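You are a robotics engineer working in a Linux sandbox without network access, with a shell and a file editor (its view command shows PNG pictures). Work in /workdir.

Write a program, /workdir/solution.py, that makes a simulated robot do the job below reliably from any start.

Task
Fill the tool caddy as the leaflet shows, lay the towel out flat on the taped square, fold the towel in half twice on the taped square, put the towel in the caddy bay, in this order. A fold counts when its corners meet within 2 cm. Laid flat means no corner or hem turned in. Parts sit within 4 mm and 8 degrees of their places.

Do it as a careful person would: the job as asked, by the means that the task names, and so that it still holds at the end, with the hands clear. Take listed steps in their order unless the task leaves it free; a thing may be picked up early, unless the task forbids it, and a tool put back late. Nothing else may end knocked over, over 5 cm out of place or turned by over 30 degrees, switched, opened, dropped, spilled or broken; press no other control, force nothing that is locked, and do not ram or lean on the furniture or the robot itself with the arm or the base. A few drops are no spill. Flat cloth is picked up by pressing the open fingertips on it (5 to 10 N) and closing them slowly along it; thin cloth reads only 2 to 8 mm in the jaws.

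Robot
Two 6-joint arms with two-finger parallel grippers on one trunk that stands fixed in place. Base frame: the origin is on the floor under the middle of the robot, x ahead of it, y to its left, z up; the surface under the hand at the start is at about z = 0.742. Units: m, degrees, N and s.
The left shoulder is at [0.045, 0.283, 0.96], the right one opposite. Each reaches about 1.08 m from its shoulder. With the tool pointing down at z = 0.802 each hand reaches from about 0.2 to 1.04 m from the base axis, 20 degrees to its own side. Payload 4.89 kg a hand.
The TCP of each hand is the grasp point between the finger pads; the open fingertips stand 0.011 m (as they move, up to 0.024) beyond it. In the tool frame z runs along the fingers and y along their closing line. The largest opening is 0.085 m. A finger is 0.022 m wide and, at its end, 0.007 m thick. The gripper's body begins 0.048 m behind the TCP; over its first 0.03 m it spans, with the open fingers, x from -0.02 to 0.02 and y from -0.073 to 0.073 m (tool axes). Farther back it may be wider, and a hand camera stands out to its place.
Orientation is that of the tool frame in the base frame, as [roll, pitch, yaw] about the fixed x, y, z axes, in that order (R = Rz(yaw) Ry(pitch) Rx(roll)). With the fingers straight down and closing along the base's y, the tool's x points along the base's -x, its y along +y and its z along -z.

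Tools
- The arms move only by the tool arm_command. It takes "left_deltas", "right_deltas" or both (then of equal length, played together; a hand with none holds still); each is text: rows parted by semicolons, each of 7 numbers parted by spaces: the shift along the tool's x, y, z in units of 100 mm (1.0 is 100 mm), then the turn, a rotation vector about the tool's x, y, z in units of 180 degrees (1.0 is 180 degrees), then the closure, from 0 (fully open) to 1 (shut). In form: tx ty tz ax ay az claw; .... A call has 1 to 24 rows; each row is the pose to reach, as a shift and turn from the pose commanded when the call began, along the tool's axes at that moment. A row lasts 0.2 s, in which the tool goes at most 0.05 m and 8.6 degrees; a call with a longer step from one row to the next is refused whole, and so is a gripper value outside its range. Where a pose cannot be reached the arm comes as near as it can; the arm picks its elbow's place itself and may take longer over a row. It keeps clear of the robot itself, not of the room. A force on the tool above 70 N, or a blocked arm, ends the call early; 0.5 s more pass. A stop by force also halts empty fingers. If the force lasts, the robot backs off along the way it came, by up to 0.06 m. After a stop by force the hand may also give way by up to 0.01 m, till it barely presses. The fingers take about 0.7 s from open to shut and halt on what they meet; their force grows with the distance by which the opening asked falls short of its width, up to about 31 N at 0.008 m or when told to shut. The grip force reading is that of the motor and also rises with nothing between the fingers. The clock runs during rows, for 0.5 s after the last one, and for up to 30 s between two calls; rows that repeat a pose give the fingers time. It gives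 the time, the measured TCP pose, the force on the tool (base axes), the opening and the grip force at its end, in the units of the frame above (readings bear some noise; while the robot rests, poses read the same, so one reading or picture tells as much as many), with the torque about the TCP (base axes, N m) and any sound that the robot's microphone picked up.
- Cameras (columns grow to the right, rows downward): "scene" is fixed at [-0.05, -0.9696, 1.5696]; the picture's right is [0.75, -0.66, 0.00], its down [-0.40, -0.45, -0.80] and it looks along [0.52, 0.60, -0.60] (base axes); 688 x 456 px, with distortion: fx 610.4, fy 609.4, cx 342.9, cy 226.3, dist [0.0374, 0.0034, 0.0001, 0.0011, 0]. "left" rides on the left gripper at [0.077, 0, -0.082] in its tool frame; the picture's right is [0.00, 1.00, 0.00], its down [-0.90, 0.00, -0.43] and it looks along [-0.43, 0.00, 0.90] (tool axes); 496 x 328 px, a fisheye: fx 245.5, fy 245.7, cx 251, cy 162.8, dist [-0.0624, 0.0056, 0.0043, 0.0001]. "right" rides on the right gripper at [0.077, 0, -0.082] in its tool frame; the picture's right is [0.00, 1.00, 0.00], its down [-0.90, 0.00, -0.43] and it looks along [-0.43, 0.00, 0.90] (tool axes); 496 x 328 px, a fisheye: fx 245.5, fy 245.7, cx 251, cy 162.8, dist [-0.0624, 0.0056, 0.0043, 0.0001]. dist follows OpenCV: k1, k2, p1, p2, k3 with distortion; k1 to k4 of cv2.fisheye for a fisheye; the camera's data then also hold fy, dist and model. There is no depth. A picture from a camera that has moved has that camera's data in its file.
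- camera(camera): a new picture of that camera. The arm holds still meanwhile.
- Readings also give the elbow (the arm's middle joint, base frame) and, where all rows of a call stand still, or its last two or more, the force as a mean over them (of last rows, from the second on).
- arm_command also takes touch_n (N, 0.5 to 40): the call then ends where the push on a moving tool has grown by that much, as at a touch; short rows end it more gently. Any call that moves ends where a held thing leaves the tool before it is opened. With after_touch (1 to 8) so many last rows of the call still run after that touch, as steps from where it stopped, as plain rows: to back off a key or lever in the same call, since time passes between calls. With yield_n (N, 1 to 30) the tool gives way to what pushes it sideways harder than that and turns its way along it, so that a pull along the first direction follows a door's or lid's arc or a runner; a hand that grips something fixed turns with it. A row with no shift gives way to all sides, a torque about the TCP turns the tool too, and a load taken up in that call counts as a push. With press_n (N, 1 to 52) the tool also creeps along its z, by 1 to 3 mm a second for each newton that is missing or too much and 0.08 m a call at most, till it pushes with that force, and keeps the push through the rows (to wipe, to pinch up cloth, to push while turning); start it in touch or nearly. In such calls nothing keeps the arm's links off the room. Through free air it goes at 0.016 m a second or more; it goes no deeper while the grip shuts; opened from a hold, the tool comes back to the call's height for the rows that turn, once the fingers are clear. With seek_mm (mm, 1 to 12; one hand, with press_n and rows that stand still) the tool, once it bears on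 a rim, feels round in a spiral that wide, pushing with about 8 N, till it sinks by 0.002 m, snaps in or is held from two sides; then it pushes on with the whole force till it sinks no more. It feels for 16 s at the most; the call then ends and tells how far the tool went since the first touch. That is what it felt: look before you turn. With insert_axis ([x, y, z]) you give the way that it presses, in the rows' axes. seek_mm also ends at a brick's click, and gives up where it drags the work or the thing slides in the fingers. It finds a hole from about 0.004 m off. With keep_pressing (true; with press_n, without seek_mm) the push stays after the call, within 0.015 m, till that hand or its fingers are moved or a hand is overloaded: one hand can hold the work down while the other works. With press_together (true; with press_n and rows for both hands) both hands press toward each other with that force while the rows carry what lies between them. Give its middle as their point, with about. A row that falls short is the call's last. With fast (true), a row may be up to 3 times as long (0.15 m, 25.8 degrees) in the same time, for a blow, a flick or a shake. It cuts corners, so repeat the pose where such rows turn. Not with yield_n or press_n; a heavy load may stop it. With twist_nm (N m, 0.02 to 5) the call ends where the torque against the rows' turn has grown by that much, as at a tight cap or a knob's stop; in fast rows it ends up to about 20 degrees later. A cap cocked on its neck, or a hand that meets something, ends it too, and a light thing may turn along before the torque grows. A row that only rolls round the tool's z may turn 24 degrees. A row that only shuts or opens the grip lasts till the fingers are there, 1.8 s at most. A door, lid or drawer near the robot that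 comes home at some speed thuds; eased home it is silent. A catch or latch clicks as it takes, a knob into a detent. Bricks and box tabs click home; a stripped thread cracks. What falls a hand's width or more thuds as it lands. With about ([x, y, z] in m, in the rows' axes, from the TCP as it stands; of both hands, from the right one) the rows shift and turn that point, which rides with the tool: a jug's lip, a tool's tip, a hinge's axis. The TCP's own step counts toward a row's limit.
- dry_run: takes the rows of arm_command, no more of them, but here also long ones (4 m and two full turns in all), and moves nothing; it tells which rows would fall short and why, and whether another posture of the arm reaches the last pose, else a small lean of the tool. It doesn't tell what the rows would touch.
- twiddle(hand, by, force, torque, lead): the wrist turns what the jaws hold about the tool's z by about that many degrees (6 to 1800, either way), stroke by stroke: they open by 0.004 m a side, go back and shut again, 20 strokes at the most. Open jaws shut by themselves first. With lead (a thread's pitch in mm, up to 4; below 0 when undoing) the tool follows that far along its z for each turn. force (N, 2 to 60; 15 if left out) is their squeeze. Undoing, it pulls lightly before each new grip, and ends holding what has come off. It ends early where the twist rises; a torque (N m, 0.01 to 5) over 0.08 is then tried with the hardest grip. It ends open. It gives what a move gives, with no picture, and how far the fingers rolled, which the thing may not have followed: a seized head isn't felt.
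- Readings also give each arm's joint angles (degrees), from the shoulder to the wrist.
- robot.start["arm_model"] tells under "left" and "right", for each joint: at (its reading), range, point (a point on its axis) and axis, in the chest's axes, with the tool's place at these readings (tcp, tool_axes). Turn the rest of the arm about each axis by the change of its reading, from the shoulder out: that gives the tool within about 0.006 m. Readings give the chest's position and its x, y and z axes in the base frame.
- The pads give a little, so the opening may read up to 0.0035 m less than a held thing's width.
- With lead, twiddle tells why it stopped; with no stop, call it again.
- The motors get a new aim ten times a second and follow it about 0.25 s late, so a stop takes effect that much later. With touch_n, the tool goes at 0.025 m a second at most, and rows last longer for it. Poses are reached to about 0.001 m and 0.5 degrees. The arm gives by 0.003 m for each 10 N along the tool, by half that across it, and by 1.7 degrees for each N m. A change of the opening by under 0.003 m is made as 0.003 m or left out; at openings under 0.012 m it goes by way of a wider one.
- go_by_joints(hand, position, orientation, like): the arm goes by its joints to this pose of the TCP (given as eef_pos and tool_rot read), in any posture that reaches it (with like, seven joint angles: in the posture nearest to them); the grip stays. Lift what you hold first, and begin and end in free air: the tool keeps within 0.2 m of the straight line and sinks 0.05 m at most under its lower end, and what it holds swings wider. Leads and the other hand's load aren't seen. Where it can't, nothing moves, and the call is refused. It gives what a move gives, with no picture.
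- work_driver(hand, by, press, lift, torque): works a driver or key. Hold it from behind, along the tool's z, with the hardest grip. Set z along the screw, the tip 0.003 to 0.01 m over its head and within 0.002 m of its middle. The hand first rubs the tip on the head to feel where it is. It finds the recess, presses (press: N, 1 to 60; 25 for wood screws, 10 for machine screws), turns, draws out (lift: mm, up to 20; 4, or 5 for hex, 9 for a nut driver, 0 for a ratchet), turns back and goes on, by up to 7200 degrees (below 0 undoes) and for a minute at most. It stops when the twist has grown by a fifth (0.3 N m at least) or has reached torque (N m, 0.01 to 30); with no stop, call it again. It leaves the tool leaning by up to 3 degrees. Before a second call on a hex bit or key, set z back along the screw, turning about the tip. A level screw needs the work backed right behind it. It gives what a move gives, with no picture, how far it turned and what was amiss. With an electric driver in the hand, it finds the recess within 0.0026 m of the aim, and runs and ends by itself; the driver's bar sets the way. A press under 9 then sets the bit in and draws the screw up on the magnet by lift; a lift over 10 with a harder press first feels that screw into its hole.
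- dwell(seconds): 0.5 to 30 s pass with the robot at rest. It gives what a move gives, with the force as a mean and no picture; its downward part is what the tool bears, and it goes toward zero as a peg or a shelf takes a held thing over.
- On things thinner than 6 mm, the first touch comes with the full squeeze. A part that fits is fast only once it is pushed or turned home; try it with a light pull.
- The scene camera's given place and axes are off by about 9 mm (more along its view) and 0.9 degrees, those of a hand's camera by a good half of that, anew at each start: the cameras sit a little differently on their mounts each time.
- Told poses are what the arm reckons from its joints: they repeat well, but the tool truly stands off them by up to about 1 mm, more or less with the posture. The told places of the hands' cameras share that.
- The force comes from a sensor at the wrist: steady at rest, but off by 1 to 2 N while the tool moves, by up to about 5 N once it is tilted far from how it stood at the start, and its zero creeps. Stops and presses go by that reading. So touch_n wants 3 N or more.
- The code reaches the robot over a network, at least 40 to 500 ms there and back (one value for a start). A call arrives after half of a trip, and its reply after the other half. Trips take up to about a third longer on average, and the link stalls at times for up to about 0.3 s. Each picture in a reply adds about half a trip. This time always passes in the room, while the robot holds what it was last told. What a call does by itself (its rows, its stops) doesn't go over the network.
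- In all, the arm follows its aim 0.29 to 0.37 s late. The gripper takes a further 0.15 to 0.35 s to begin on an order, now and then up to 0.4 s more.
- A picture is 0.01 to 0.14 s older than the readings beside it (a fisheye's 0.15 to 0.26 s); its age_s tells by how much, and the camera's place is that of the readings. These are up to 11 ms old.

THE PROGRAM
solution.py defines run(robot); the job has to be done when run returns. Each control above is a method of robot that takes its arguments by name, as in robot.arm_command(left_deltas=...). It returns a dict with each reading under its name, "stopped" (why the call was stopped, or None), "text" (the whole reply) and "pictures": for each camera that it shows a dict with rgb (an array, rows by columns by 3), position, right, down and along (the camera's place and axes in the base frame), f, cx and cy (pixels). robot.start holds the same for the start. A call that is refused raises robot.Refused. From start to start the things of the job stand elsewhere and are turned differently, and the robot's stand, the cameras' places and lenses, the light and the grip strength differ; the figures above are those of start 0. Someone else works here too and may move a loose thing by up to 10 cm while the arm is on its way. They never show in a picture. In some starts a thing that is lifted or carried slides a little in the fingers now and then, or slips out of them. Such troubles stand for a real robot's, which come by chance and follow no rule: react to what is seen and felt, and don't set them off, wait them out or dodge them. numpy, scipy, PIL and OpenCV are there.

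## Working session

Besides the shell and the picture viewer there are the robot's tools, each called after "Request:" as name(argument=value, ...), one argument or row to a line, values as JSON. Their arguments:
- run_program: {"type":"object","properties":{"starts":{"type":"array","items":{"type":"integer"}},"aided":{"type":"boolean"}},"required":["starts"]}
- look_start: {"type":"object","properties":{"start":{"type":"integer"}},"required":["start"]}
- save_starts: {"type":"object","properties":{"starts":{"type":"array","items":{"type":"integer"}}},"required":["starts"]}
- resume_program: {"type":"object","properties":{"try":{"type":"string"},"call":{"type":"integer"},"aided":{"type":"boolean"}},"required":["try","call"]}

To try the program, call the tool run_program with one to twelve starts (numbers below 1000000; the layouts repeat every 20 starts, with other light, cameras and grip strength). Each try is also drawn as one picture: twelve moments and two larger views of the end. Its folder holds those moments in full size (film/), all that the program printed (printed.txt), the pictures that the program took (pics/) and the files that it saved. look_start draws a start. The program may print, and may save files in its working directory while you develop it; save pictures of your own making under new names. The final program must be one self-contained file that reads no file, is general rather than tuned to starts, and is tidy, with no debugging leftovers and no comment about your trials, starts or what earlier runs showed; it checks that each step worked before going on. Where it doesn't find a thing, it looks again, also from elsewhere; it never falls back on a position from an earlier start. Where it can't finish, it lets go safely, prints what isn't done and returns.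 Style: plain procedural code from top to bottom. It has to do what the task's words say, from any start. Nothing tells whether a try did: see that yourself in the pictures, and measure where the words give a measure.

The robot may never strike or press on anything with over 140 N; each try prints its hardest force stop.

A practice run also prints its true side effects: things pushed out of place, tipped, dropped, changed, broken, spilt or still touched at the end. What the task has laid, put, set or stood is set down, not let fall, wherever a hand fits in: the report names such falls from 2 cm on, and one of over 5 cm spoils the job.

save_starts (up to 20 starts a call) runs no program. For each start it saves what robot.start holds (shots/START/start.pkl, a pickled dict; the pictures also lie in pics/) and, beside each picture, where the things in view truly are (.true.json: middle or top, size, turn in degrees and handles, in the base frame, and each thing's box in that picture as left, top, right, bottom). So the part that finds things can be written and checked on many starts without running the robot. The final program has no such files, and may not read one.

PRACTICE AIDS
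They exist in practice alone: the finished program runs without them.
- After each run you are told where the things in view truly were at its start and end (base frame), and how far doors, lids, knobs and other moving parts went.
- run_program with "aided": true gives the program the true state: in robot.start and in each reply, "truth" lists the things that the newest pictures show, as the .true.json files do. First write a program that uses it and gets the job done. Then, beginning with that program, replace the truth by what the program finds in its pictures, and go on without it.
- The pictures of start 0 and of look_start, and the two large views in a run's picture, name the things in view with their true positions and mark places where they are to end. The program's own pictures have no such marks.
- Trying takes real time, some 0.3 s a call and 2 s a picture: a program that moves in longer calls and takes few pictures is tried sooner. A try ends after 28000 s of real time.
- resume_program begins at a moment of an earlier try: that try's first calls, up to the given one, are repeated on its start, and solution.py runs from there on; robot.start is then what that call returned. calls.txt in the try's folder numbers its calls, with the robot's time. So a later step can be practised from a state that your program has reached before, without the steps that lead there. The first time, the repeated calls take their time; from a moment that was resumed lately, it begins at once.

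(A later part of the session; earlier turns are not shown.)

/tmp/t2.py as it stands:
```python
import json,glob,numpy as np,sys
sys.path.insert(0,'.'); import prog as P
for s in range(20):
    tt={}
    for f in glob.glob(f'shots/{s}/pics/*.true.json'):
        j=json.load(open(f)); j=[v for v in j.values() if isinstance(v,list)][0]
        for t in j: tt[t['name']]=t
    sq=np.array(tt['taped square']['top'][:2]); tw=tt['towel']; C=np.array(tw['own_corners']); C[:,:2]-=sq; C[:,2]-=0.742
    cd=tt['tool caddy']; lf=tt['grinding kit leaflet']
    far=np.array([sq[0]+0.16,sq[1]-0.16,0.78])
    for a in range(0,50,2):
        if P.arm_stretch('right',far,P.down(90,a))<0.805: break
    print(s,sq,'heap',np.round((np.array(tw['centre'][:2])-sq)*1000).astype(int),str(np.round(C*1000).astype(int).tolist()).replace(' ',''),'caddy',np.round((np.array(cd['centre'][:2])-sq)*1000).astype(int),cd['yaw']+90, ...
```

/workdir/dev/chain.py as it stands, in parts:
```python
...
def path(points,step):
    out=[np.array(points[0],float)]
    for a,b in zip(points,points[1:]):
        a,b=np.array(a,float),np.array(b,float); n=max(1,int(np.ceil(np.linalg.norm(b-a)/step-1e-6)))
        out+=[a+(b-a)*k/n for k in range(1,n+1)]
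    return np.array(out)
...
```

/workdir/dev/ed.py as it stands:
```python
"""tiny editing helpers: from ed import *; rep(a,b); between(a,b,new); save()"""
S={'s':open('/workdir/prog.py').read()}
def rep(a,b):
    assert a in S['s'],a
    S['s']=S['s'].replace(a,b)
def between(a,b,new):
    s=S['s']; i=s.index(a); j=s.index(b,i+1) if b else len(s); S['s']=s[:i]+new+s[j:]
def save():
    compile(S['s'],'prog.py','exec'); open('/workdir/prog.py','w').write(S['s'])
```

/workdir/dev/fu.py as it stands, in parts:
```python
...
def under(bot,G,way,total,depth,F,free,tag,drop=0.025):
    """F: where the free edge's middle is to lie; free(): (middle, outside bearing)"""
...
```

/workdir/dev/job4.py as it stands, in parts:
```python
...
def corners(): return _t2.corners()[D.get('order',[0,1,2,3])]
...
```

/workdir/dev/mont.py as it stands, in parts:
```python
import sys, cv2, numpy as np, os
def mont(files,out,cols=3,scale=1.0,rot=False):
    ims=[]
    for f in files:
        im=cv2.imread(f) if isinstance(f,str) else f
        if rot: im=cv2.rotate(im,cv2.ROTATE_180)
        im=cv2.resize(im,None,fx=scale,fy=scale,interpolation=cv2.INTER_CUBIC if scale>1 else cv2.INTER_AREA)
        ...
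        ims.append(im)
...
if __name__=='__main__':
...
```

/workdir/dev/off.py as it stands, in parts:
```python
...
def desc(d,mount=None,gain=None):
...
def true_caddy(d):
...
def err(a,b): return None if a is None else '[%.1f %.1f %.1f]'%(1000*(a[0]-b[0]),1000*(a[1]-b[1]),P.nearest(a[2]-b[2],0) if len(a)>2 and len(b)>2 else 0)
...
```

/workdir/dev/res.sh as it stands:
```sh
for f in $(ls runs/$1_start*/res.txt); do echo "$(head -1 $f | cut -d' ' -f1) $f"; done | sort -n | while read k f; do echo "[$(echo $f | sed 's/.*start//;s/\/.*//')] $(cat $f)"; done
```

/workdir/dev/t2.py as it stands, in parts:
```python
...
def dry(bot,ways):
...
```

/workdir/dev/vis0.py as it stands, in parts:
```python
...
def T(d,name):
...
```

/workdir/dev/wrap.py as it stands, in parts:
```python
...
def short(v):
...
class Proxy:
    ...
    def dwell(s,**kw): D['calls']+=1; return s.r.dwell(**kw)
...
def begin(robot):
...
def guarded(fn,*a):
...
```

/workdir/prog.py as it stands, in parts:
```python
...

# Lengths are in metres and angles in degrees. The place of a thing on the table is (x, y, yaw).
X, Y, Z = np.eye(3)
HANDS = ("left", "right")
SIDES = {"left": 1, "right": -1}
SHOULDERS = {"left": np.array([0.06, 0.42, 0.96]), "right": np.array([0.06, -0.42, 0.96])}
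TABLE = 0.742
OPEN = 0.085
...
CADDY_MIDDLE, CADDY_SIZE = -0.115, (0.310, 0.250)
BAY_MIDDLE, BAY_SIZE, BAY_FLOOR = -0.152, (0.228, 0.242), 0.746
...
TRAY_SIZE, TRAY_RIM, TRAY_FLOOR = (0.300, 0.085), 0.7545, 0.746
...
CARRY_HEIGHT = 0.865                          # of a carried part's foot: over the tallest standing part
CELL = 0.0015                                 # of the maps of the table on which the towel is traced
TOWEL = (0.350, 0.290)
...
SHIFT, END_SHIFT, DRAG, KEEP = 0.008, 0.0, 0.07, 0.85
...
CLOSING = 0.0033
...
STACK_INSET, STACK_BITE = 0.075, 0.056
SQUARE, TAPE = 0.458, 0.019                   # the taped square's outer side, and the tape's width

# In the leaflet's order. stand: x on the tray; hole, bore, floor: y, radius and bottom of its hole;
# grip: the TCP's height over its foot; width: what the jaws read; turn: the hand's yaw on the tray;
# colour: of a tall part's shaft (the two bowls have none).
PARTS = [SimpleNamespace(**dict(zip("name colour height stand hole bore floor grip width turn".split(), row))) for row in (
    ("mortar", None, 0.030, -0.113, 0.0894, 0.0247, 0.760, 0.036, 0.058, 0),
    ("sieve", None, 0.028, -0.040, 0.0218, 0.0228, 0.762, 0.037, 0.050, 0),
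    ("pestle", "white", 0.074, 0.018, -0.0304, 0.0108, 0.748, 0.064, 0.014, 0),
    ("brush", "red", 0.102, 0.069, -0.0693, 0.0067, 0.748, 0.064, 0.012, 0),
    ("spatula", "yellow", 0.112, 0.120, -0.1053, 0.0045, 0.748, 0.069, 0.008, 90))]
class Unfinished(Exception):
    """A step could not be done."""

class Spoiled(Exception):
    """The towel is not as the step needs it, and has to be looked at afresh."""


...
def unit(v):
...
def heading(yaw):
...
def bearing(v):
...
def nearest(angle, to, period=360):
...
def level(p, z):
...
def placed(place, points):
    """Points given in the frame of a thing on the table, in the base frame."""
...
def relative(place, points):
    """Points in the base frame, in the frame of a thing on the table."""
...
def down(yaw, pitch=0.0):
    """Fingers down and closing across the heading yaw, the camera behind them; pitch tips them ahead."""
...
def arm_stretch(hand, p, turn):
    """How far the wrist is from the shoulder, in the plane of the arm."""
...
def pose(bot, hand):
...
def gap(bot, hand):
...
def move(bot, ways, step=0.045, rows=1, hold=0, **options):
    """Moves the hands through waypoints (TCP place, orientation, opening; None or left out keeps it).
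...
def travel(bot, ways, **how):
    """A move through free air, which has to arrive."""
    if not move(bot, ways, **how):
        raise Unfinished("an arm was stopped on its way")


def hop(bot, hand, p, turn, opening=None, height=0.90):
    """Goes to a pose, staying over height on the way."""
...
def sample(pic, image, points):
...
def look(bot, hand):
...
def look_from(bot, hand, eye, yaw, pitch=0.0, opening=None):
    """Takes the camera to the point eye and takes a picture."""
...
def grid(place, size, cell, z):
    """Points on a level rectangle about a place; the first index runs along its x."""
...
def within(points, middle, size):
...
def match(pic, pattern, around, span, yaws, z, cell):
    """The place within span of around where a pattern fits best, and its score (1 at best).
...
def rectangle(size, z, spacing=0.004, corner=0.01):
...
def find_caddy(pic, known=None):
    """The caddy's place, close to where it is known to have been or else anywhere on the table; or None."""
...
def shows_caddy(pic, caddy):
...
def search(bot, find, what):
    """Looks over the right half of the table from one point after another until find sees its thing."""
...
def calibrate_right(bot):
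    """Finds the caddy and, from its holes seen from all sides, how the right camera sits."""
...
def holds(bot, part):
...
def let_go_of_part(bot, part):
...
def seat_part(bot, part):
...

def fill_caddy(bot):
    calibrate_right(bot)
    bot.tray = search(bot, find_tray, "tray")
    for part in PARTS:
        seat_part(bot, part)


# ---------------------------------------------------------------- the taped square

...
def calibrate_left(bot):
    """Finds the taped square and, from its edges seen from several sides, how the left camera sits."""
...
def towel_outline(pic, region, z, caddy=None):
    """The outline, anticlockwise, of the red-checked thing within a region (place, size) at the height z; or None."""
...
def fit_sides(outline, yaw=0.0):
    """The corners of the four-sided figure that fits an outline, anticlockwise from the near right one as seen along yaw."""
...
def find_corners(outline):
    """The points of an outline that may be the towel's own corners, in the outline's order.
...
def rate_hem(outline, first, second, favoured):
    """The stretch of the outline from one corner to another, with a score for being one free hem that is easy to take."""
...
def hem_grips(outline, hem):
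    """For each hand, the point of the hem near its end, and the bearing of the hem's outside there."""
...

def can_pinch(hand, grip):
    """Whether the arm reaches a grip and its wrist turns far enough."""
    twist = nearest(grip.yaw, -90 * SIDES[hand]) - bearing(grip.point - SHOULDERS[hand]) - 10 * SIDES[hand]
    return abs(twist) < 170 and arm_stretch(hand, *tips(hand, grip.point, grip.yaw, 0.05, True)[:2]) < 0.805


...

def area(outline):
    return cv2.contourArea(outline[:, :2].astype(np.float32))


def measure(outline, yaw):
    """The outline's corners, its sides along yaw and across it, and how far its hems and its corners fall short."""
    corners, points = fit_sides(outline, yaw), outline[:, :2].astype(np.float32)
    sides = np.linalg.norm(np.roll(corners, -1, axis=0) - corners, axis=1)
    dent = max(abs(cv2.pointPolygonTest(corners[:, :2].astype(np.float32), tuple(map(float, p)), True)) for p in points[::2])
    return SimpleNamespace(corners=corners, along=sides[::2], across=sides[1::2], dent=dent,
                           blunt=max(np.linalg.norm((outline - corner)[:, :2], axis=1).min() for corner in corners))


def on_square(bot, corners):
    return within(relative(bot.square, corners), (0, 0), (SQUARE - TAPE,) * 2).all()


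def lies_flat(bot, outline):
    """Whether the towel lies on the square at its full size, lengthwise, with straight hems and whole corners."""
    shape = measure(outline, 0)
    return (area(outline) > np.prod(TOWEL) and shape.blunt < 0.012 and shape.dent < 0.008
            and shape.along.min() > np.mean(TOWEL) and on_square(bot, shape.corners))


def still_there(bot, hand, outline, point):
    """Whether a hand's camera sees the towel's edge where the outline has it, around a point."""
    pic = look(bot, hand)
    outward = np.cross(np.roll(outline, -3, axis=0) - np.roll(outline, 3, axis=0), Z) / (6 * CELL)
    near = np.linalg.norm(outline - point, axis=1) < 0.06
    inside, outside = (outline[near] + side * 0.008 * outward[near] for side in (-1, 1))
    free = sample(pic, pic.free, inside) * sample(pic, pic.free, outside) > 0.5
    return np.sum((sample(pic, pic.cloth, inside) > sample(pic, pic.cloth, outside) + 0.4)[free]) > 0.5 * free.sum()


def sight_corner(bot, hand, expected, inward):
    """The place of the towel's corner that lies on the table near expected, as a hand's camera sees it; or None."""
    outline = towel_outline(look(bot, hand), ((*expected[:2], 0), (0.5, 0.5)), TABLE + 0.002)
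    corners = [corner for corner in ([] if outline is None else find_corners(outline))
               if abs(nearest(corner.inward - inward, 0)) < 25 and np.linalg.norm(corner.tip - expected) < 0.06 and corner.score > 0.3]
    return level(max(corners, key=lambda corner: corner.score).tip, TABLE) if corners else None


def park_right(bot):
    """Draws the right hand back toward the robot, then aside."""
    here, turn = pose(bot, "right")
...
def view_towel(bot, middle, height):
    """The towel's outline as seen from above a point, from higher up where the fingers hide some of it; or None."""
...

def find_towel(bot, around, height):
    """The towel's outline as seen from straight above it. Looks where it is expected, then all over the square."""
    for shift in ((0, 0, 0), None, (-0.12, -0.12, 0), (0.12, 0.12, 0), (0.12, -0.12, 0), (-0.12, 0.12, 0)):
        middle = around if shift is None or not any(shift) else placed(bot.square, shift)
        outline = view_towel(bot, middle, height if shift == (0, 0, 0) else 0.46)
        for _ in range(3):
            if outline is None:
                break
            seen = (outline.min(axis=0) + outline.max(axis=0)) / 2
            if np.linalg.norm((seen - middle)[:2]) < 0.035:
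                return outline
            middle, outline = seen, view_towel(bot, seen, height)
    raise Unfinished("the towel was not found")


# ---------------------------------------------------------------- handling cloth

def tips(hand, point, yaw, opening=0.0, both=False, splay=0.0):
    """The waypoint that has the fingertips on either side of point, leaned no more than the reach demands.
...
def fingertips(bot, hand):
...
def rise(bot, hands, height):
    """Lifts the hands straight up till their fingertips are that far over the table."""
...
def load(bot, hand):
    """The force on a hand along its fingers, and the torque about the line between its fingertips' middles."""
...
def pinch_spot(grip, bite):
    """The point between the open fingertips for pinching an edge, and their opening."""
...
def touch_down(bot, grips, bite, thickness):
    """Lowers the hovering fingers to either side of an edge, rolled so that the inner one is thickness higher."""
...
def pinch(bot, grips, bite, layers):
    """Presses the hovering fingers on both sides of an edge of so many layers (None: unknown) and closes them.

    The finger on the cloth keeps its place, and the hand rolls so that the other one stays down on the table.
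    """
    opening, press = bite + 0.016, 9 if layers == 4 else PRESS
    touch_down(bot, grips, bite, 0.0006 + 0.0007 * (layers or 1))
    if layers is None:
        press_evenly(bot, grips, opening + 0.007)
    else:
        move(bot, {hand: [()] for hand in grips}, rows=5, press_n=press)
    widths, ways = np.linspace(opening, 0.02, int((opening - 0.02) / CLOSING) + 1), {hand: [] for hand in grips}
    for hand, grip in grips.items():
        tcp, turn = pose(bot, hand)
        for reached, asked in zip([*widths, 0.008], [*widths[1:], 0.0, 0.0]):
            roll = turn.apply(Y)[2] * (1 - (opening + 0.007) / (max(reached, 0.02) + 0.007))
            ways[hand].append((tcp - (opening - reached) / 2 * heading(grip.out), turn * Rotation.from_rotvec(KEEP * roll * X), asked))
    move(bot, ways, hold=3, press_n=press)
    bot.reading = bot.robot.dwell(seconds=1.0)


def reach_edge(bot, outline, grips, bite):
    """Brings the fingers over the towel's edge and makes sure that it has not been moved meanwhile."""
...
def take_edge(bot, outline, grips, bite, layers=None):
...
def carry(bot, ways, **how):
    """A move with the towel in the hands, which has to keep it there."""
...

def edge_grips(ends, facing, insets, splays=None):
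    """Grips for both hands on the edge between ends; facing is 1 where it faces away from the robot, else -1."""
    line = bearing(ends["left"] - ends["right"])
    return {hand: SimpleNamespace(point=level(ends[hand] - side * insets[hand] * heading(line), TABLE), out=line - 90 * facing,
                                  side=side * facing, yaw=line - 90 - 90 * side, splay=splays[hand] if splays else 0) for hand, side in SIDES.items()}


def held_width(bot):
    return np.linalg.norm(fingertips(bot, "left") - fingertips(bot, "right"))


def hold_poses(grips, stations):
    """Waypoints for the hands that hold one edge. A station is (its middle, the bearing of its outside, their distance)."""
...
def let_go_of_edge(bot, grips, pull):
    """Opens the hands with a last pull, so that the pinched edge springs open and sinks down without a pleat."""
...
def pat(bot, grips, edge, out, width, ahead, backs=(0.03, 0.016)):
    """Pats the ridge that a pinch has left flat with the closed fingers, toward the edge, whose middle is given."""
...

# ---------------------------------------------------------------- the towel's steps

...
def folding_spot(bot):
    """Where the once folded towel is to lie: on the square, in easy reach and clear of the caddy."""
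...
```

```bash
cd /workdir/dev; cat > o25.py <<'E'
from off import *
from types import SimpleNamespace as NS
for f in sorted(glob.glob('/workdir/runs/%s_start*/p0*_left_once.pkl'%sys.argv[1])):
    d=pickle.load(open(f,'rb')); t=T(d,'towel'); p=desc(d); tr={}
    for g in sorted(glob.glob(f.rsplit('/',1)[0]+'/p*.pkl'))[:12]:
        for x in pickle.load(open(g,'rb'))['truth']: tr[x['name']]=x
    sq=tr['taped square']; c=np.r_[sq['top'][:2],0]; cad=true_caddy({'truth':list(tr.values())})
    o=P.towel_outline(p,((*t['centre'][:2],0),(0.7,0.7)),P.TABLE+0.002,cad); m=P.measure(o,30)
    print(f.split('/')[-2][-3:],c[:2],'off',(1000*(m.corners.mean(0)-P.folding_spot(NS(square=c,caddy=cad)))[:2]).astype(int),'spine %.0f'%P.bearing(m.corners[1]-m.corners[0]),'ext',(1000*(m.corners.min(0)-c)[:2]).astype(int),(1000*(m.corners.max(0)-c)[:2]).astype(int))
print(sq)
E
python o25.py '04[89]'; cd ..; cat > solution.py <<'E'
import sys; sys.path.insert(0,'/workdir/dev')
from job4 import *
def job(bot):
    hop(bot,'right',np.array([0.40,-0.40,1.05]),down(45))
    hop(bot,'left',np.array([0.42,0.25,0.9]),down(-60))
    for splay in (20,15,10):
      for y in (0.12,0.2,0.27,0.33):
        row=[]
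        for x in (0.35,0.36,0.37,0.38,0.39,0.40):
            t=dry(bot,{'left':[tips('left',np.array([x,y,TABLE+z]),-60,0.049,True,splay) for z in (0.08,0.05,0.02,0.0)]})
            row.append('X' if 'body' in t else '?' if 'short' in t and 'no row' not in t.lower() else '.')
        res(splay,y,*row)
    res(t)
    hop(bot,'left',np.array([0.40,0.40,0.9]),down(-90))
    for y in (0.25,0.32,0.40,0.46):
        row=[]
        for x in (0.30,0.31,0.32,0.33,0.34,0.35):
            t=dry(bot,{'left':[tips('left',np.array([x,y,TABLE+z]),-90,0.049,True,0) for z in (0.08,0.05,0.02,0.0)]})
            row.append('X' if 'body' in t else '.')
        res('lay',y,*row)
def run(robot):
    guarded(job,begin(robot))
E
```

```text
400 [0.65 0.16] off [  4 -13] spine 33 ext [-205 -203] [144 110]
401 [0.65 0.31] off [-15 -16] spine 32 ext [-225 -206] [123 103]
403 [0.55 0.26] off [  1 -21] spine 34 ext [-143 -159] [208 159]
404 [0.55 0.16] off [  2 -20] spine 34 ext [-143 -168] [207 145]
405 [0.65 0.21] off [ -5 -19] spine 34 ext [-215 -209] [134 108]
408 [0.6  0.21] off [  0 -13] spine 32 ext [-195 -199] [155 110]
409 [0.55 0.21] off [  0 -16] spine 33 ext [-144 -207] [206 105]
410 [0.7  0.11] off [ -4 -14] spine 34 ext [-214 -206] [134 110]
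412 [0.5  0.26] off [ -4 -13] spine 33 ext [-145 -204] [206 109]
413 [0.55 0.11] off [  0 -15] spine 32 ext [-145 -193] [205 120]
415 [0.55 0.31] off [ -1 -13] spine 32 ext [-146 -204] [203 107]
417 [0.7  0.26] off [-22 -18] spine 33 ext [-231 -209] [115 105]
402 [0.5  0.26] off [-14 -30] spine 33 ext [-154 -137] [195 176]
411 [0.6  0.26] off [  0 -21] spine 34 ext [-194 -214] [157 102]
420 [0.65 0.16] off [13 -8] spine 35 ext [-194 -204] [151 119]
423 [0.55 0.26] off [-21 -26] spine 36 ext [-167 -168] [181 156]
426 [0.65 0.26] off [-1 -3] spine 32 ext [-209 -187] [135 124]
442 [0.5  0.26] off [  5 -15] spine 32 ext [-135 -123] [217 191]
447 [0.65 0.11] off [-7 -7] spine 32 ext [-217 -165] [130 146]
462 [0.5  0.26] off [12  9] spine 31 ext [-125  -95] [226 212]
{'name': 'taped square', 'top': [0.5, 0.26, 0.742], 'size': [0.458, 0.458], 'yaw': -90.0}
```

Request:
run_program(
  starts=[12],
  aided=true,
)

```text
start 12: the program ran to its end; ended at 34 s after 99 calls; force stops 0; side effects: none; picture: runs/051_start12/film.png
truly, at the start (base frame, m): tool caddy middle [0.461, -0.128, 0.756], turned -94.0 degrees; agate mortar middle [0.338, -0.327, 0.761], turned -89.0 degrees; brass sieve middle [0.411, -0.326, 0.76], turned -89.0 degrees; agate pestle middle [0.469, -0.325, 0.783], turned -89.0 degrees; powder brush middle [0.52, -0.324, 0.797], turned -89.0 degrees; micro spatula middle [0.571, -0.323, 0.802], turned -89.0 degrees; towel middle [0.404, 0.161, 0.759], its own corners [[0.346, 0.117, 0.743], [0.35, 0.208, 0.75], [0.454, 0.306, 0.744], [0.504, 0.074, 0.743]], 33% lying open; taped square top [0.5, 0.26, 0.742], turned -90.0 degrees; caddy bay top [0.424, -0.126, 0.746], turned -94.0 degrees; grinding kit leaflet middle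 [0.765, -0.224, 0.875], turned -93.0 degrees; white drying tray middle [0.451, -0.325, 0.754], turned -89.0 degrees
truly, at the end (base frame, m): tool caddy middle [0.461, -0.128, 0.756], turned -94.0 degrees; agate mortar middle [0.338, -0.327, 0.761], turned -89.0 degrees; brass sieve middle [0.411, -0.326, 0.76], turned -89.0 degrees; agate pestle middle [0.469, -0.325, 0.783], turned -89.0 degrees; powder brush middle [0.52, -0.324, 0.797], turned -89.0 degrees; micro spatula middle [0.571, -0.323, 0.802], turned -89.0 degrees; towel middle [0.404, 0.161, 0.759], its own corners [[0.346, 0.117, 0.743], [0.35, 0.208, 0.75], [0.454, 0.306, 0.744], [0.504, 0.074, 0.743]], 33% lying open; taped square top [0.5, 0.26, 0.742], turned -90.0 degrees; caddy bay top [0.424, -0.126, 0.746], turned -94.0 degrees; white drying tray middle [0.451, -0.325, 0.754], turned -89.0 degrees
```

```bash
cd /workdir; bash dev/res.sh 051
```

```text
[12] 20 0.12 . . . . . .
20 0.2 . . . . . .
20 0.27 X X X . . .
20 0.33 X X X X . .
15 0.12 . . . . . .
15 0.2 . . . . . .
15 0.27 X . . . . .
15 0.33 X X . . . .
10 0.12 . . . . . .
10 0.2 . . . . . .
10 0.27 . . . . . .
10 0.33 X . . . . .
every row is in reach
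lay 0.25 . . . . . .
lay 0.32 X X . . . .
lay 0.4 X X X X . .
lay 0.46 X X X X . .
```

```bash
cd /workdir/dev; python o10.py 049 once 4
```

```text
(no output)
```

View /workdir/v/a.png

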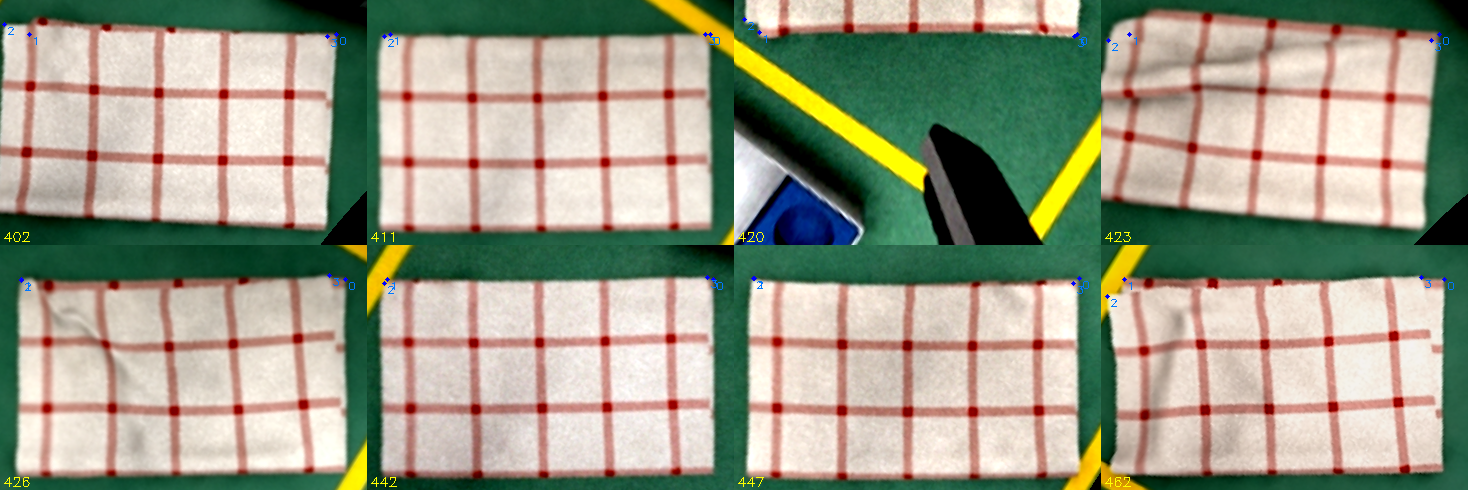

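```bash
cd /workdir/dev; python o20.py 4 050_start502/p0*_laid 050_start522/p0*_laid 050_start482/p021_left_laid 050_start482/p020_left_laid 050_start482/p022_left_laid 050_start486/p0*_laid 050_start443/p021_left_laid  050_start443/p022_left_laid; cat > o26.py <<'E'
from off import *
for f in sorted(glob.glob('/workdir/runs/04[89]_start*/p0*_left_bay.pkl')+glob.glob('/workdir/runs/049_start*/p0*_left_twice.pkl'))[:40]:
    d=pickle.load(open(f,'rb')); p=desc(d)
    if not T(d,'tool caddy'): continue
    c=true_caddy(d)
    g=P.grid((*P.placed(c,P.BAY_MIDDLE*P.X)[:2],c[2]),(0.34,0.34),P.CELL,P.BAY_FLOOR+0.006); red=P.sample(p,p.red*p.free,g); own=P.relative(c,g.reshape(-1,3)).reshape(g.shape)
    ins=P.within(own,(P.BAY_MIDDLE,0),P.BAY_SIZE); out=~ins&(own[...,0]<-0.04)
    print(f.split('/')[-2][:3],f.split('/')[-2][-3:],f[-9:-4],'in %.5f out %.5f'%(red[ins].sum()*P.CELL**2,red[out].sum()*P.CELL**2),'shows %.2f'%P.match(p,P.caddy_pattern,c,0.008,[c[2]],P.BLOCK_TOP,0.002)[1],err(P.find_caddy(p),c))
E
python o26.py
```

```text
049 411 twice in 0.00000 out 0.00000 shows 0.69 [3.0 19.0 -1.0]
049 411 t_bay in 0.00045 out 0.00000 shows 0.82 [-2.0 1.0 0.0]
049 420 twice in 0.00000 out 0.00000 shows 0.74 [4.2 22.0 1.0]
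049 420 t_bay in 0.00033 out 0.00000 shows 0.84 [-3.8 0.0 1.0]
049 423 twice in 0.00000 out 0.00000 shows 0.27 [12.0 29.9 2.0]
049 423 t_bay in 0.00037 out 0.00000 shows 0.86 [3.0 4.9 0.0]
049 426 twice in 0.00000 out 0.00000 shows 0.76 [1.1 19.0 0.0]
049 426 t_bay in 0.00034 out 0.00000 shows 0.85 [-3.9 -3.0 0.0]
049 442 twice in 0.00000 out 0.00000 shows 0.38 None
049 442 t_bay in 0.00037 out 0.00000 shows 0.89 [0.6 3.7 0.0]
049 447 twice in 0.00000 out 0.00000 shows 0.74 [2.7 29.0 0.0]
049 447 t_bay in 0.00035 out 0.00000 shows 0.81 [-4.3 5.0 1.0]
049 462 twice in 0.00000 out 0.00000 shows 0.35 None
049 462 t_bay in 0.00040 out 0.00000 shows 0.87 [0.6 3.7 0.0]
```

View /workdir/v/a.png

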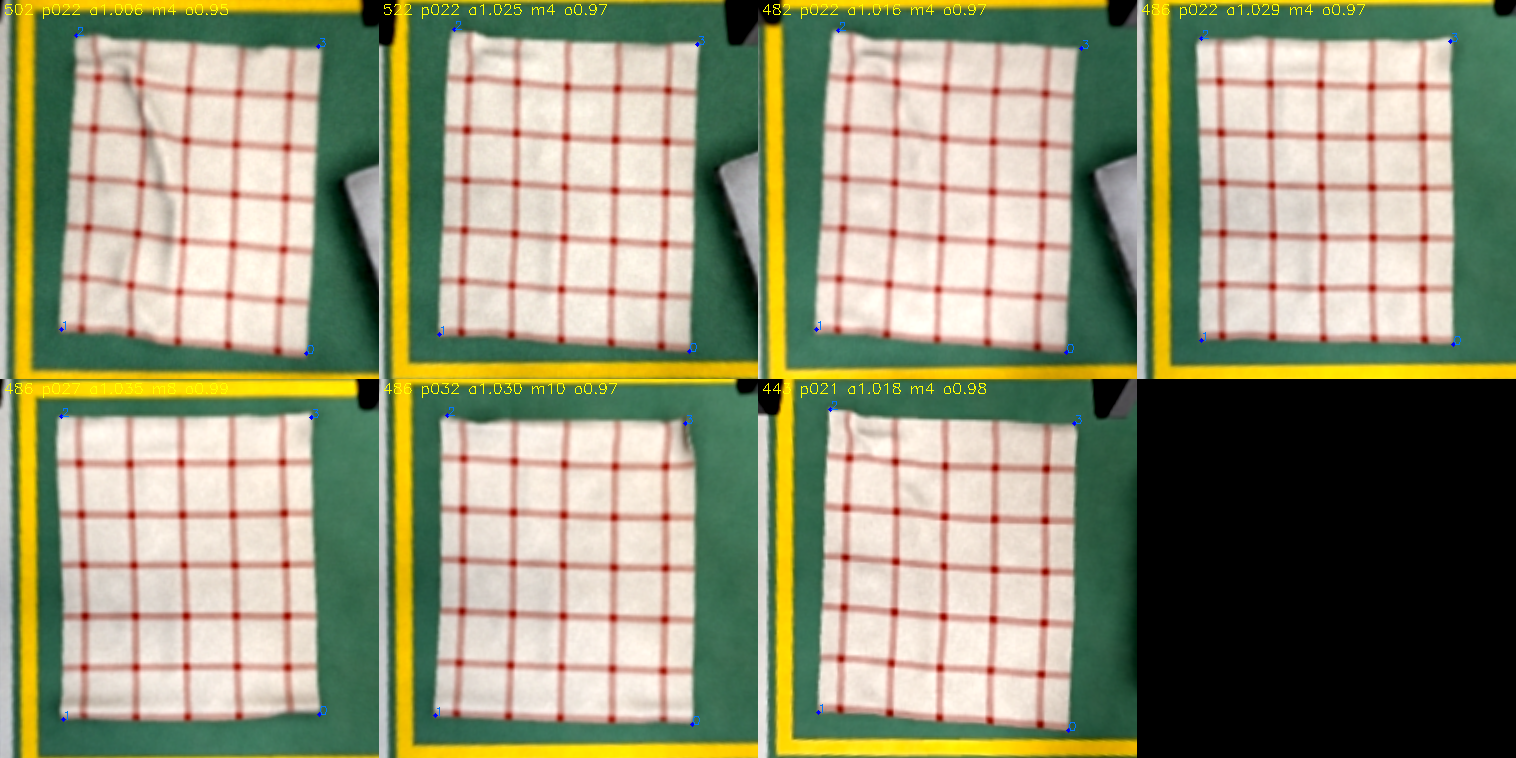

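```bash
cd /workdir && cp prog.py dev/prog_050.py && python - <<'E'
import sys; sys.path.insert(0,'/workdir/dev')
from ed import *
between('CELL = 0.0015','# In the leaflet', '''SQUARE, TAPE = 0.458, 0.019                   # the taped square's outer side, and the tape's width

TOWEL = (0.350, 0.290)
CELL = 0.0015                                 # of the maps of the table on which the towel is traced
PRESS = 7                                     # of the fingertips on cloth, in N
BITE, INSET = 0.033, 0.036                    # how far from its edge and from its corner the towel is pinched
SPINE = 30                                    # the first fold's bearing, which lets both arms reach for both folds

''')
rep('''    """A move through free air, which has to arrive."""
    if not move(bot, ways, **how):
        raise Unfinished("an arm was stopped on its way")
''','''    """A move through free air, which has to arrive. It goes on where cloth only came off an open finger."""
    for _ in range(3):
        if move(bot, ways, **how):
            return
        if "left the tool" not in str(bot.reading["stopped"]):
            break
    raise Blocked("an arm was stopped on its way")
''')
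rep('''class Spoiled(Exception):''','''class Blocked(Unfinished):
    """An arm did not get to where it was sent."""


class Spoiled(Exception):''')
between('def fill_caddy','# ---------------------------------------------------------------- the taped square','''def return_part(bot, part):
    """Stands the part in the jaws back in its place on the tray."""
    above = placed(bot.tray, [part.stand, 0, CARRY_HEIGHT + part.grip])
    move(bot, {"right": [(level(pose(bot, "right")[0], above[2]),), (above, down(bot.tray[2] + part.turn))]})
    move(bot, {"right": [(level(above, TRAY_FLOOR + part.grip - 0.003),)]}, touch_n=4)
    let_go_of_part(bot, part)


def fill_caddy(bot):
    hop(bot, "left", np.array([0.45, 0.45, 1.05]), down(0))
    calibrate_right(bot)
    bot.tray = search(bot, find_tray, "tray")
    for part in PARTS:
        try:
            seat_part(bot, part)
        finally:
            if holds(bot, part):
                return_part(bot, part)
    hop(bot, "right", np.array([0.40, -0.40, 1.05]), down(45))


def follow_caddy(bot):
    """Makes sure where the caddy stands. Returns the left camera's picture from above its bay."""
    for height in (0.30, 0.42, 0.36, 0.30):
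        pic = look_from(bot, "left", placed(bot.caddy, [BAY_MIDDLE, 0, TABLE + height]), 0, -12, OPEN)
        if shows_caddy(pic, bot.caddy):
            return pic
        caddy = find_caddy(pic)
        bot.caddy = bot.caddy if caddy is None else caddy
    raise Unfinished("the caddy was not found")


''')
between('def can_pinch','def area','''def can_pinch(hand, grip, caddy):
    """Whether a grip is clear of the caddy, the arm reaches it and its wrist turns far enough."""
    spot, opening = pinch_spot(grip, BITE)
    fingers = relative(caddy, spot + np.outer((-0.5, 0.5), opening * heading(grip.out)))
    twist = nearest(grip.yaw, -90 * SIDES[hand]) - bearing(spot - SHOULDERS[hand]) - 10 * SIDES[hand]
    return (abs(twist) < 170 and not within(fingers, (CADDY_MIDDLE, 0), np.add(CADDY_SIZE, 0.024)).any()
            and np.linalg.norm((spot - SHOULDERS[hand])[:2]) > 0.277
            and arm_stretch(hand, *tips(hand, grip.point, grip.yaw, 0.05, True)[:2]) < 0.805)


def find_hem(bot, outline):
    """The best hem that both hands can reach, with their grips. Where they were blocked before is left out."""
    hems = [rate_hem(outline, *pair, bot.favoured) for pair in permutations(find_corners(outline), 2)]
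    for hem in sorted(hems, key=lambda hem: -hem.score):
        hem.grips = hem_grips(outline, hem)
        hem.points = np.array([grip.point for grip in hem.grips.values()])
        if (np.linalg.norm(hem.points[0] - hem.points[1]) > 0.11
                and all(abs(hem.points - points).max() > 0.015 for points in bot.blocked)
                and all(can_pinch(hand, grip, bot.caddy) for hand, grip in hem.grips.items())):
            return hem
    raise Unfinished("no hem of the towel could be reached")


''')
between('def measure','def still_there','''def measure(outline, yaw):
    """The outline's corners, its sides along yaw and across it, and how far its hems and its corners fall short."""
    corners, points = fit_sides(outline, yaw), outline[:, :2].astype(np.float32)
    sides = np.linalg.norm(np.roll(corners, -1, axis=0) - corners, axis=1)
    figure = corners[:, :2].astype(np.float32)
    return SimpleNamespace(corners=corners, along=sides[::2], across=sides[1::2],
                           dent=max(abs(cv2.pointPolygonTest(figure, tuple(map(float, p)), True)) for p in points[::2]),
                           blunt=max(np.linalg.norm((outline - corner)[:, :2], axis=1).min() for corner in corners))


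def is_oblong(outline):
    return area(outline) > 0.85 * np.prod(cv2.minAreaRect(outline[:, :2].astype(np.float32))[1])


def lies_flat(bot, outline):
    """Whether the towel lies on the square at its full size, lengthwise, with straight hems and whole corners."""
    if not is_oblong(outline):
        return False
    shape = measure(outline, 0)
    return (area(outline) > max(1.015 - 0.005 * bot.lays, 0.995) * np.prod(TOWEL) and shape.blunt < 0.012
            and shape.dent < 0.009 and shape.along.min() > np.mean(TOWEL)
            and within(relative(bot.square, shape.corners), (0, 0), (SQUARE, SQUARE)).all())


def is_folded(outline, folds):
    """Whether the towel has the size that so many folds give it, with no layer jutting out by 2 cm."""
    if not is_oblong(outline):
        return False
    shape = measure(outline, SPINE)
    excess = np.r_[shape.along - TOWEL[1] / folds, shape.across - TOWEL[0] / 2] - 0.007
    return abs(excess).max() < 0.02 and shape.dent < 0.018


def lies_in_bay(bot):
    """Whether the towel's red checks show in the caddy's bay and nowhere around it."""
    pic = follow_caddy(bot)
    own = grid((BAY_MIDDLE - 0.03, 0, 0), np.add(BAY_SIZE, (0.06, 0.12)), CELL, BAY_FLOOR + 0.006).reshape(-1, 3)
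    red, inside = sample(pic, pic.red * pic.free, placed(bot.caddy, own)), within(own, (BAY_MIDDLE, 0), BAY_SIZE)
    return red[inside].sum() > 10 + 10 * red[~inside].sum()


''')
between('def find_towel','# ---------------------------------------------------------------- handling cloth','''def find_towel(bot, expected, height):
    """The towel's outline as seen from straight above it. Looks where it is expected, then all over the square."""
    spots = placed(bot.square, [(0, 0, 0), (-0.12, -0.12, 0), (0.12, 0.12, 0), (0.12, -0.12, 0), (-0.12, 0.12, 0)])
    for middle, first_height in [(expected, height)] + [(spot, 0.46) for spot in spots]:
        outline = view_towel(bot, middle, first_height)
        for _ in range(3):
            if outline is None:
                break
            seen = (outline.min(axis=0) + outline.max(axis=0)) / 2
            if np.linalg.norm((seen - middle)[:2]) < 0.035:
                return outline
            middle, outline = seen, view_towel(bot, seen, max(height, 1.5 * np.sqrt(area(outline))))
    raise Unfinished("the towel was not found")


''')
rep("int((opening - 0.02) / CLOSING) + 1), {hand: [] for hand in grips}","int((opening - 0.02) / 0.0033) + 1), {hand: [] for hand in grips}")
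rep("roll = turn.apply(Y)[2] * (1 - (opening + 0.007) / (max(reached, 0.02) + 0.007))\n            ways[hand].append((tcp - (opening - reached) / 2 * heading(grip.out), turn * Rotation.from_rotvec(KEEP * roll * X), asked))",
    "roll = 0.85 * turn.apply(Y)[2] * (1 - (opening + 0.007) / (max(reached, 0.02) + 0.007))\n            ways[hand].append((tcp - (opening - reached) / 2 * heading(grip.out), turn * Rotation.from_rotvec(roll * X), asked))")
rep('''    bot.reading = bot.robot.dwell(seconds=1.0)
''','''    bot.reading = bot.robot.dwell(seconds=1.0)
    if min(gap(bot, hand) for hand in grips) < 0.0007:
        raise Spoiled("the fingers closed without the towel")
''')
between('def edge_grips','def held_width','''def edge_grips(ends, facing, insets):
    """Grips for both hands on the edge between ends; facing is 1 where it faces away from the robot, else -1."""
    line = bearing(ends["left"] - ends["right"])
    return {hand: SimpleNamespace(point=level(ends[hand] - side * insets[hand] * heading(line), TABLE), splay=0,
                                  out=line - 90 * facing, side=side * facing, yaw=line - 90 - 90 * side)
            for hand, side in SIDES.items()}


''')
between('# ---------------------------------------------------------------- the towel\'s steps',None,'''def set_down(bot):
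    """Lays what the hands still hold of the towel down on the square, trailing it, and lifts them clear."""
    hands = [hand for hand in HANDS if bot.opening[hand] == 0]
    if hands:
        held = np.mean([fingertips(bot, hand) for hand in hands], axis=0)
        way = [level(held, TABLE + 0.025)]
        if held[2] > TABLE + 0.09:
            way = placed(bot.square, [(-0.12, 0, held[2]), (0.10, 0, TABLE + 0.025)])
        move(bot, {hand: [(pose(bot, hand)[0] + point - held,) for point in way] for hand in hands}, step=0.03)
        move(bot, {hand: [(pose(bot, hand)[0] + 0.02 * X, None, 0.05)] for hand in hands}, hold=3)
    rise(bot, HANDS, 0.10)


# ---------------------------------------------------------------- the towel's steps
# Each returns where the towel should lie afterwards, and from how high it is to be looked at.

def draw_out(bot, outline, hem, hands):
    """Drags ends of a hem outward under a fingertip each, from beneath the fold that lies on them."""
    reach_edge(bot, outline, hem.grips, 0.009)
    grips = {hand: hem.grips[hand] for hand in hands}
    touch_down(bot, grips, 0.009, 0.0)
    move(bot, {hand: [()] for hand in grips}, rows=4, press_n=4)
    move(bot, {hand: [(pose(bot, hand)[0] + 0.045 * heading(grip.out),)] for hand, grip in grips.items()},
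         step=0.005, press_n=4)
    rise(bot, HANDS, 0.07)
    return outline.mean(axis=0) + 0.02 * X, 0.38


def lay_out(bot, outline, hem):
    """Lifts the towel by a hem, pulls that taut and lays the towel on the square.

    It comes down in one shallow sweep, so that the free hem trails behind and cannot turn under.
    """
    grips, out, ahead = hem.grips, 90 - 90 * hem.facing, hem.facing * X
    middle = bot.square * X + [np.clip(0.56 - bot.square[0], -0.015, 0.022), bot.square[1] + 0.03, TABLE]

    def stations(width, *steps):
        points = np.array([middle + forward * ahead + height * Z for forward, height in steps])
        points[:, 0] = points[:, 0].clip(0.27, 0.87)
        return hold_poses(grips, [(point, out, width) for point in points])

    take_edge(bot, outline, grips, 0.022 if bot.folds else BITE)
    bot.folds, bot.lays, bot.favoured = 0, bot.lays + 1, -hem.facing
    carry(bot, {hand: [(pose(bot, hand)[0] + 0.06 * Z,)] for hand in HANDS}, step=0.03)
    carry(bot, stations(hem.length - 2 * INSET - 0.025, (-0.235, 0.36)), step=0.04, hold=1)
    carry(bot, stations(TOWEL[0] - 2 * INSET, (-0.235, 0.36)), step=0.002, touch_n=3)
    width = held_width(bot) - 0.005
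    carry(bot, stations(width, (-0.235, 0.335)), step=0.015, hold=1)
    carry(bot, stations(width, (-0.13, 0.31), (-0.03, 0.23), (0.03, 0.16), (0.055, 0.14)), step=0.14, hold=3, fast=True)
    carry(bot, stations(width, (0.118, 0.06), (0.133, 0.025)), step=0.025)
    let_go_of_edge(bot, grips, 0.025 * ahead)
    return middle, 0.48


def spread(bot, outline):
    """One step toward a flat towel: frees the ends of a heap's best hem if they look covered, or else lays it out."""
    hem = find_hem(bot, outline)
    covered = [hand for hand in HANDS if hem.ends[hand].score < 0.59]
    try:
        if covered and not bot.lays and not bot.drawn_out:
            bot.drawn_out = True
            return draw_out(bot, outline, hem, covered)
        return lay_out(bot, outline, hem)
    except Blocked:
        bot.blocked.append(hem.points)
        raise


def folding_spot(bot):
    """Where the once folded towel is to lie: on the square, in easy reach and clear of the caddy."""
    x, y = bot.square[:2]
    rim = placed(bot.caddy, rectangle(CADDY_SIZE, 0.0)[0] + CADDY_MIDDLE * X)[:, 1].max()
    return np.array([np.clip(0.58, x - 0.025, x + 0.035), np.clip(rim + 0.21, y - 0.035, y + 0.035), TABLE])


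def sight_free_hem(bot, middle, out):
    """The middle of the hem that lies on the table ahead of the hands, and the bearing of its outside."""
    half = {hand: side * TOWEL[1] / 2 * heading(out + 90) for hand, side in SIDES.items()}
    ends = {hand: sight_corner(bot, hand, middle + half[hand], out - 135 * side) for hand, side in SIDES.items()}
    if ends["left"] is None or ends["right"] is None:
        return next((ends[hand] - half[hand] for hand in HANDS if ends[hand] is not None), middle), out
    return (ends["left"] + ends["right"]) / 2, bearing(ends["left"] - ends["right"]) - 90


SWEEP = ((-0.045, 0.285), (-0.125, 0.245), (-0.24, 0.14)), dict(step=0.025)


def fold_first(bot, outline):
    """Lifts the flat towel by its far hem, lays its lower half down backward and brings the hem onto the free one."""
    corners = fit_sides(outline)
    grips = edge_grips({"left": corners[2], "right": corners[1]}, 1, dict.fromkeys(HANDS, 0.038))
    take_edge(bot, outline, grips, 0.030, 1)
    width, held = held_width(bot) + 0.002, level((fingertips(bot, "left") + fingertips(bot, "right")) / 2, TABLE)
    first, out = grips["left"].out, SPINE - 90
    spot = folding_spot(bot) + (TOWEL[0] / 4 - 0.015) * heading(out)

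    def stations(point, out, *steps):
        return [(point + ahead * heading(out) + height * Z, out, width) for ahead, height in steps]

    way = (stations(held, first, (-0.01, 0.07), (-0.115, 0.275)) + stations(spot, (first + out) / 2, (0, 0.375))
           + stations(spot, out, (0.07, 0.375)))
    carry(bot, hold_poses(grips, way), step=0.035, hold=3)
    carry(bot, hold_poses(grips, stations(spot, out, (0.07, 0.335))), step=0.02, hold=1)
    carry(bot, hold_poses(grips, stations(spot, out, *SWEEP[0])), hold=3, **SWEEP[1])
    hem, out = sight_free_hem(bot, spot, out)
    carry(bot, hold_poses(grips, stations(hem, out, (-0.15, 0.12))), step=0.02, hold=3)
    hem, out = sight_free_hem(bot, hem, out)
    hem = hem + 0.008 * heading(out + 90)
    carry(bot, hold_poses(grips, stations(hem, out + 2.5, (-0.105, 0.087), (-0.078, 0.05), (-0.043, 0.025))), step=0.015)
    let_go_of_edge(bot, grips, 0.025 * heading(out))
    bot.folds = 1
    pat(bot, grips, hem, out, TOWEL[1] - 0.05, heading(out))
    return hem - TOWEL[0] / 4 * heading(out), 0.35


def fold_second(bot, outline):
    """Turns the near end of the once folded towel over onto its far end."""
    corners = fit_sides(outline, SPINE)
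    grips = edge_grips({"left": corners[3], "right": corners[0]}, -1, {"left": 0.030, "right": 0.046})
    # The left hand leans away from the right one, as far as the trunk leaves room.
    grips["left"].splay = np.interp(np.linalg.norm((grips["left"].point - SHOULDERS["left"])[:2]), (0.325, 0.36), (12, 20))
    take_edge(bot, outline, grips, BITE, 2)
    ahead = unit(corners[1] - corners[0])
    across, out = np.cross(Z, ahead), bearing(-ahead)
    aside = ((fingertips(bot, "left") + fingertips(bot, "right")) / 2 - corners[0]) @ across
    radius = np.linalg.norm(corners[1] - corners[0]) / 2 - 0.043
    fold = (corners[0] + corners[1]) / 2 + aside * across
    arc = [fold - radius * np.cos(a) * ahead + max(0.9 * radius * np.sin(a), 0.016) * Z
           for a in np.radians(np.arange(20, 181, 20))]
    carry(bot, hold_poses(grips, [(point, out, held_width(bot)) for point in arc]), step=0.02, hold=1)
    move(bot, {hand: [(None, None, 0.04)] for hand in HANDS}, hold=3)
    move(bot, {hand: [(pose(bot, hand)[0] + 0.04 * ahead,)] for hand in HANDS}, step=0.01)
    rise(bot, HANDS, 0.06)
    bot.folds = 2
    pat(bot, grips, corners[1] + 0.08 * across, out, 0.12, ahead)
    return corners.mean(axis=0) + TOWEL[1] / 4 * ahead, 0.30


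def layer_left_behind(bot, grip):
    """Whether the left camera sees cloth on the table where the lifted edge lay."""
    pic = look(bot, "left")
    middle = grip.point - 0.04 * heading(grip.out) - 0.035 * heading(grip.out + 90)
    zone = grid(level(middle, grip.out), (0.02, 0.04), 0.002, TABLE)
    free = sample(pic, pic.free, zone)
    return np.sum(sample(pic, pic.cloth, zone) * free) > 0.6 * free.sum() + 1


def put_down_stack(bot, grips, end, out, bite):
    """Lowers the held edge of the folded towel to the point end, lets go and pats it flat up to its corners."""
    carry(bot, hold_poses(grips, [(end + 0.025 * Z, out, 0)]), step=0.015, hold=2)
    let_go_of_edge(bot, grips, 0.02 * heading(out))
    edge = end + (bite + 0.01) * heading(out) - 0.055 * heading(out + 90)
    pat(bot, grips, edge, out, 0, heading(out), (0.045, 0.03, 0.016))


def stow(bot, outline):
    """Lifts the folded towel by its four hems and lays it into the bay. If one stays behind, it puts the others back."""
    follow_caddy(bot)
    corners, inset = fit_sides(outline, SPINE), 0.075
    first, out = bearing(corners[2] - corners[1]) - 90, nearest(bot.caddy[2], 0, 90)
    grips = {"left": SimpleNamespace(point=corners[1] + inset * heading(first + 90), out=first, yaw=first - 90, side=0, splay=0)}
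    take_edge(bot, outline, grips, bot.stack_bite, 4)
    tip, back, ahead, hang = fingertips(bot, "left"), -heading(first), heading(out), TOWEL[1] / 2 - bot.stack_bite
    way = tip + 0.04 * Z + 0.01 * back, tip + 0.07 * Z + 0.035 * back
    carry(bot, hold_poses(grips, [(point, first, 0) for point in way]), step=0.02, hold=3)
    if layer_left_behind(bot, grips["left"]):
        put_down_stack(bot, grips, level(tip, TABLE), first, bot.stack_bite)
        bot.stack_bite = min(bot.stack_bite + 0.006, OPEN - 0.016)
        return corners.mean(axis=0), 0.30
    bay = placed(bot.caddy, [BAY_MIDDLE, 0, BAY_FLOOR]) - (TOWEL[0] / 4 - inset) * heading(out + 90)
    foot, lifted = bay - TOWEL[1] / 4 * ahead, tip + hang * (Z + 0.6 * back)
    way = (lifted, first, 0), (lifted + 0.07 * Z, first, 0), (foot + (hang + 0.07) * Z, out, 0)
    carry(bot, hold_poses(grips, way), step=0.025, hold=3)
    way = foot + (hang + 0.01) * Z, foot + hang * (0.55 * ahead + 0.75 * Z)
    carry(bot, hold_poses(grips, [(point, out, 0) for point in way]), step=0.015)
    put_down_stack(bot, grips, foot + hang * ahead, out, bot.stack_bite)
    return None if lies_in_bay(bot) else (bot.square, 0.46)


def next_step(bot, outline):
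    """The step that the towel is ready for."""
    if bot.folds == 2 and is_folded(outline, 2):
        return stow, 4
    if bot.folds >= 1 and is_folded(outline, 1):
        return fold_second, 3
    return (fold_first, 2) if lies_flat(bot, outline) else (spread, 1)


def put_towel_away(bot):
    """Takes the towel through its steps. A look after each one decides whether to go on or to go back."""
    calibrate_left(bot)
    view = placed(bot.square, [-0.07, -0.06, TABLE]), 0.35
    for _ in range(14):
        outline = find_towel(bot, *view)
        step, bot.done = next_step(bot, outline)
        try:
            view = step(bot, outline)
        except (Spoiled, Blocked) as trouble:
            print("Looking at the towel again: %s." % trouble)
            view = bot.square, 0.46
        finally:
            set_down(bot)
        if view is None:
            return
    raise Unfinished("the towel would not come right")


def start(robot):
    """What is known so far."""
    return SimpleNamespace(robot=robot, reading=robot.start, gain={}, opening=dict.fromkeys(HANDS, OPEN),
                           mount={hand: np.zeros(6) for hand in HANDS}, done=0,
                           drawn_out=False, lays=0, favoured=1, blocked=[], folds=0, stack_bite=0.056)


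def run(robot):
    bot = start(robot)
    try:
        fill_caddy(bot)
        bot.done = 1
        put_towel_away(bot)
        print("The caddy is filled, and the towel lies in its bay, folded twice.")
    except (Unfinished, robot.Refused) as trouble:
        print("Stopped because %s. Not done: %s." % (trouble, "; ".join(JOB[bot.done:])))
        move(bot, {hand: [(level(pose(bot, hand)[0], max(pose(bot, hand)[0][2], 0.92)),)] for hand in HANDS})
''')
rep('''# Lengths are in metres''','''JOB = ("filling the caddy", "laying the towel flat", "the first fold", "the second fold", "putting the towel in the bay")

# Lengths are in metres''')
rep('''    hands = [hand for hand in HANDS if bot.opening[hand] == 0]
''','''    hands = [hand for hand in HANDS if bot.opening[hand] == 0]
''')
save()
E
grep -n "def pat" -A9 prog.py; grep -n "SHIFT\|FLAP\|DROP\|KEEP\|CLOSING\|END_\|STACK_\|FIRST_\|SPLAY\|DRAG\|on_square" prog.py; python -m pyflakes prog.py 2>/dev/null
```

```text
1084:def pat(bot, grips, edge, out, width, ahead, backs=(0.03, 0.016)):
1085-    """Pats the ridge that a pinch has left flat with the closed fingers, toward the edge, whose middle is given."""
1086-    for back in backs:
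1087-        move(bot, hold_poses(grips, [(edge - back * ahead + 0.05 * Z, out, width)]), step=0.025, hold=3)
1088-        move(bot, hold_poses(grips, [(edge + (0.003 - back) * ahead + 0.010 * Z, out, width)]), step=0.01, hold=2)
1089-        move(bot, {hand: [(pose(bot, hand)[0] + 0.003 * ahead,)] for hand in grips}, rows=3, hold=3, press_n=PRESS)
1090-        rise(bot, grips, 0.05)
1091-
1092-
1093-def set_down(bot):
```

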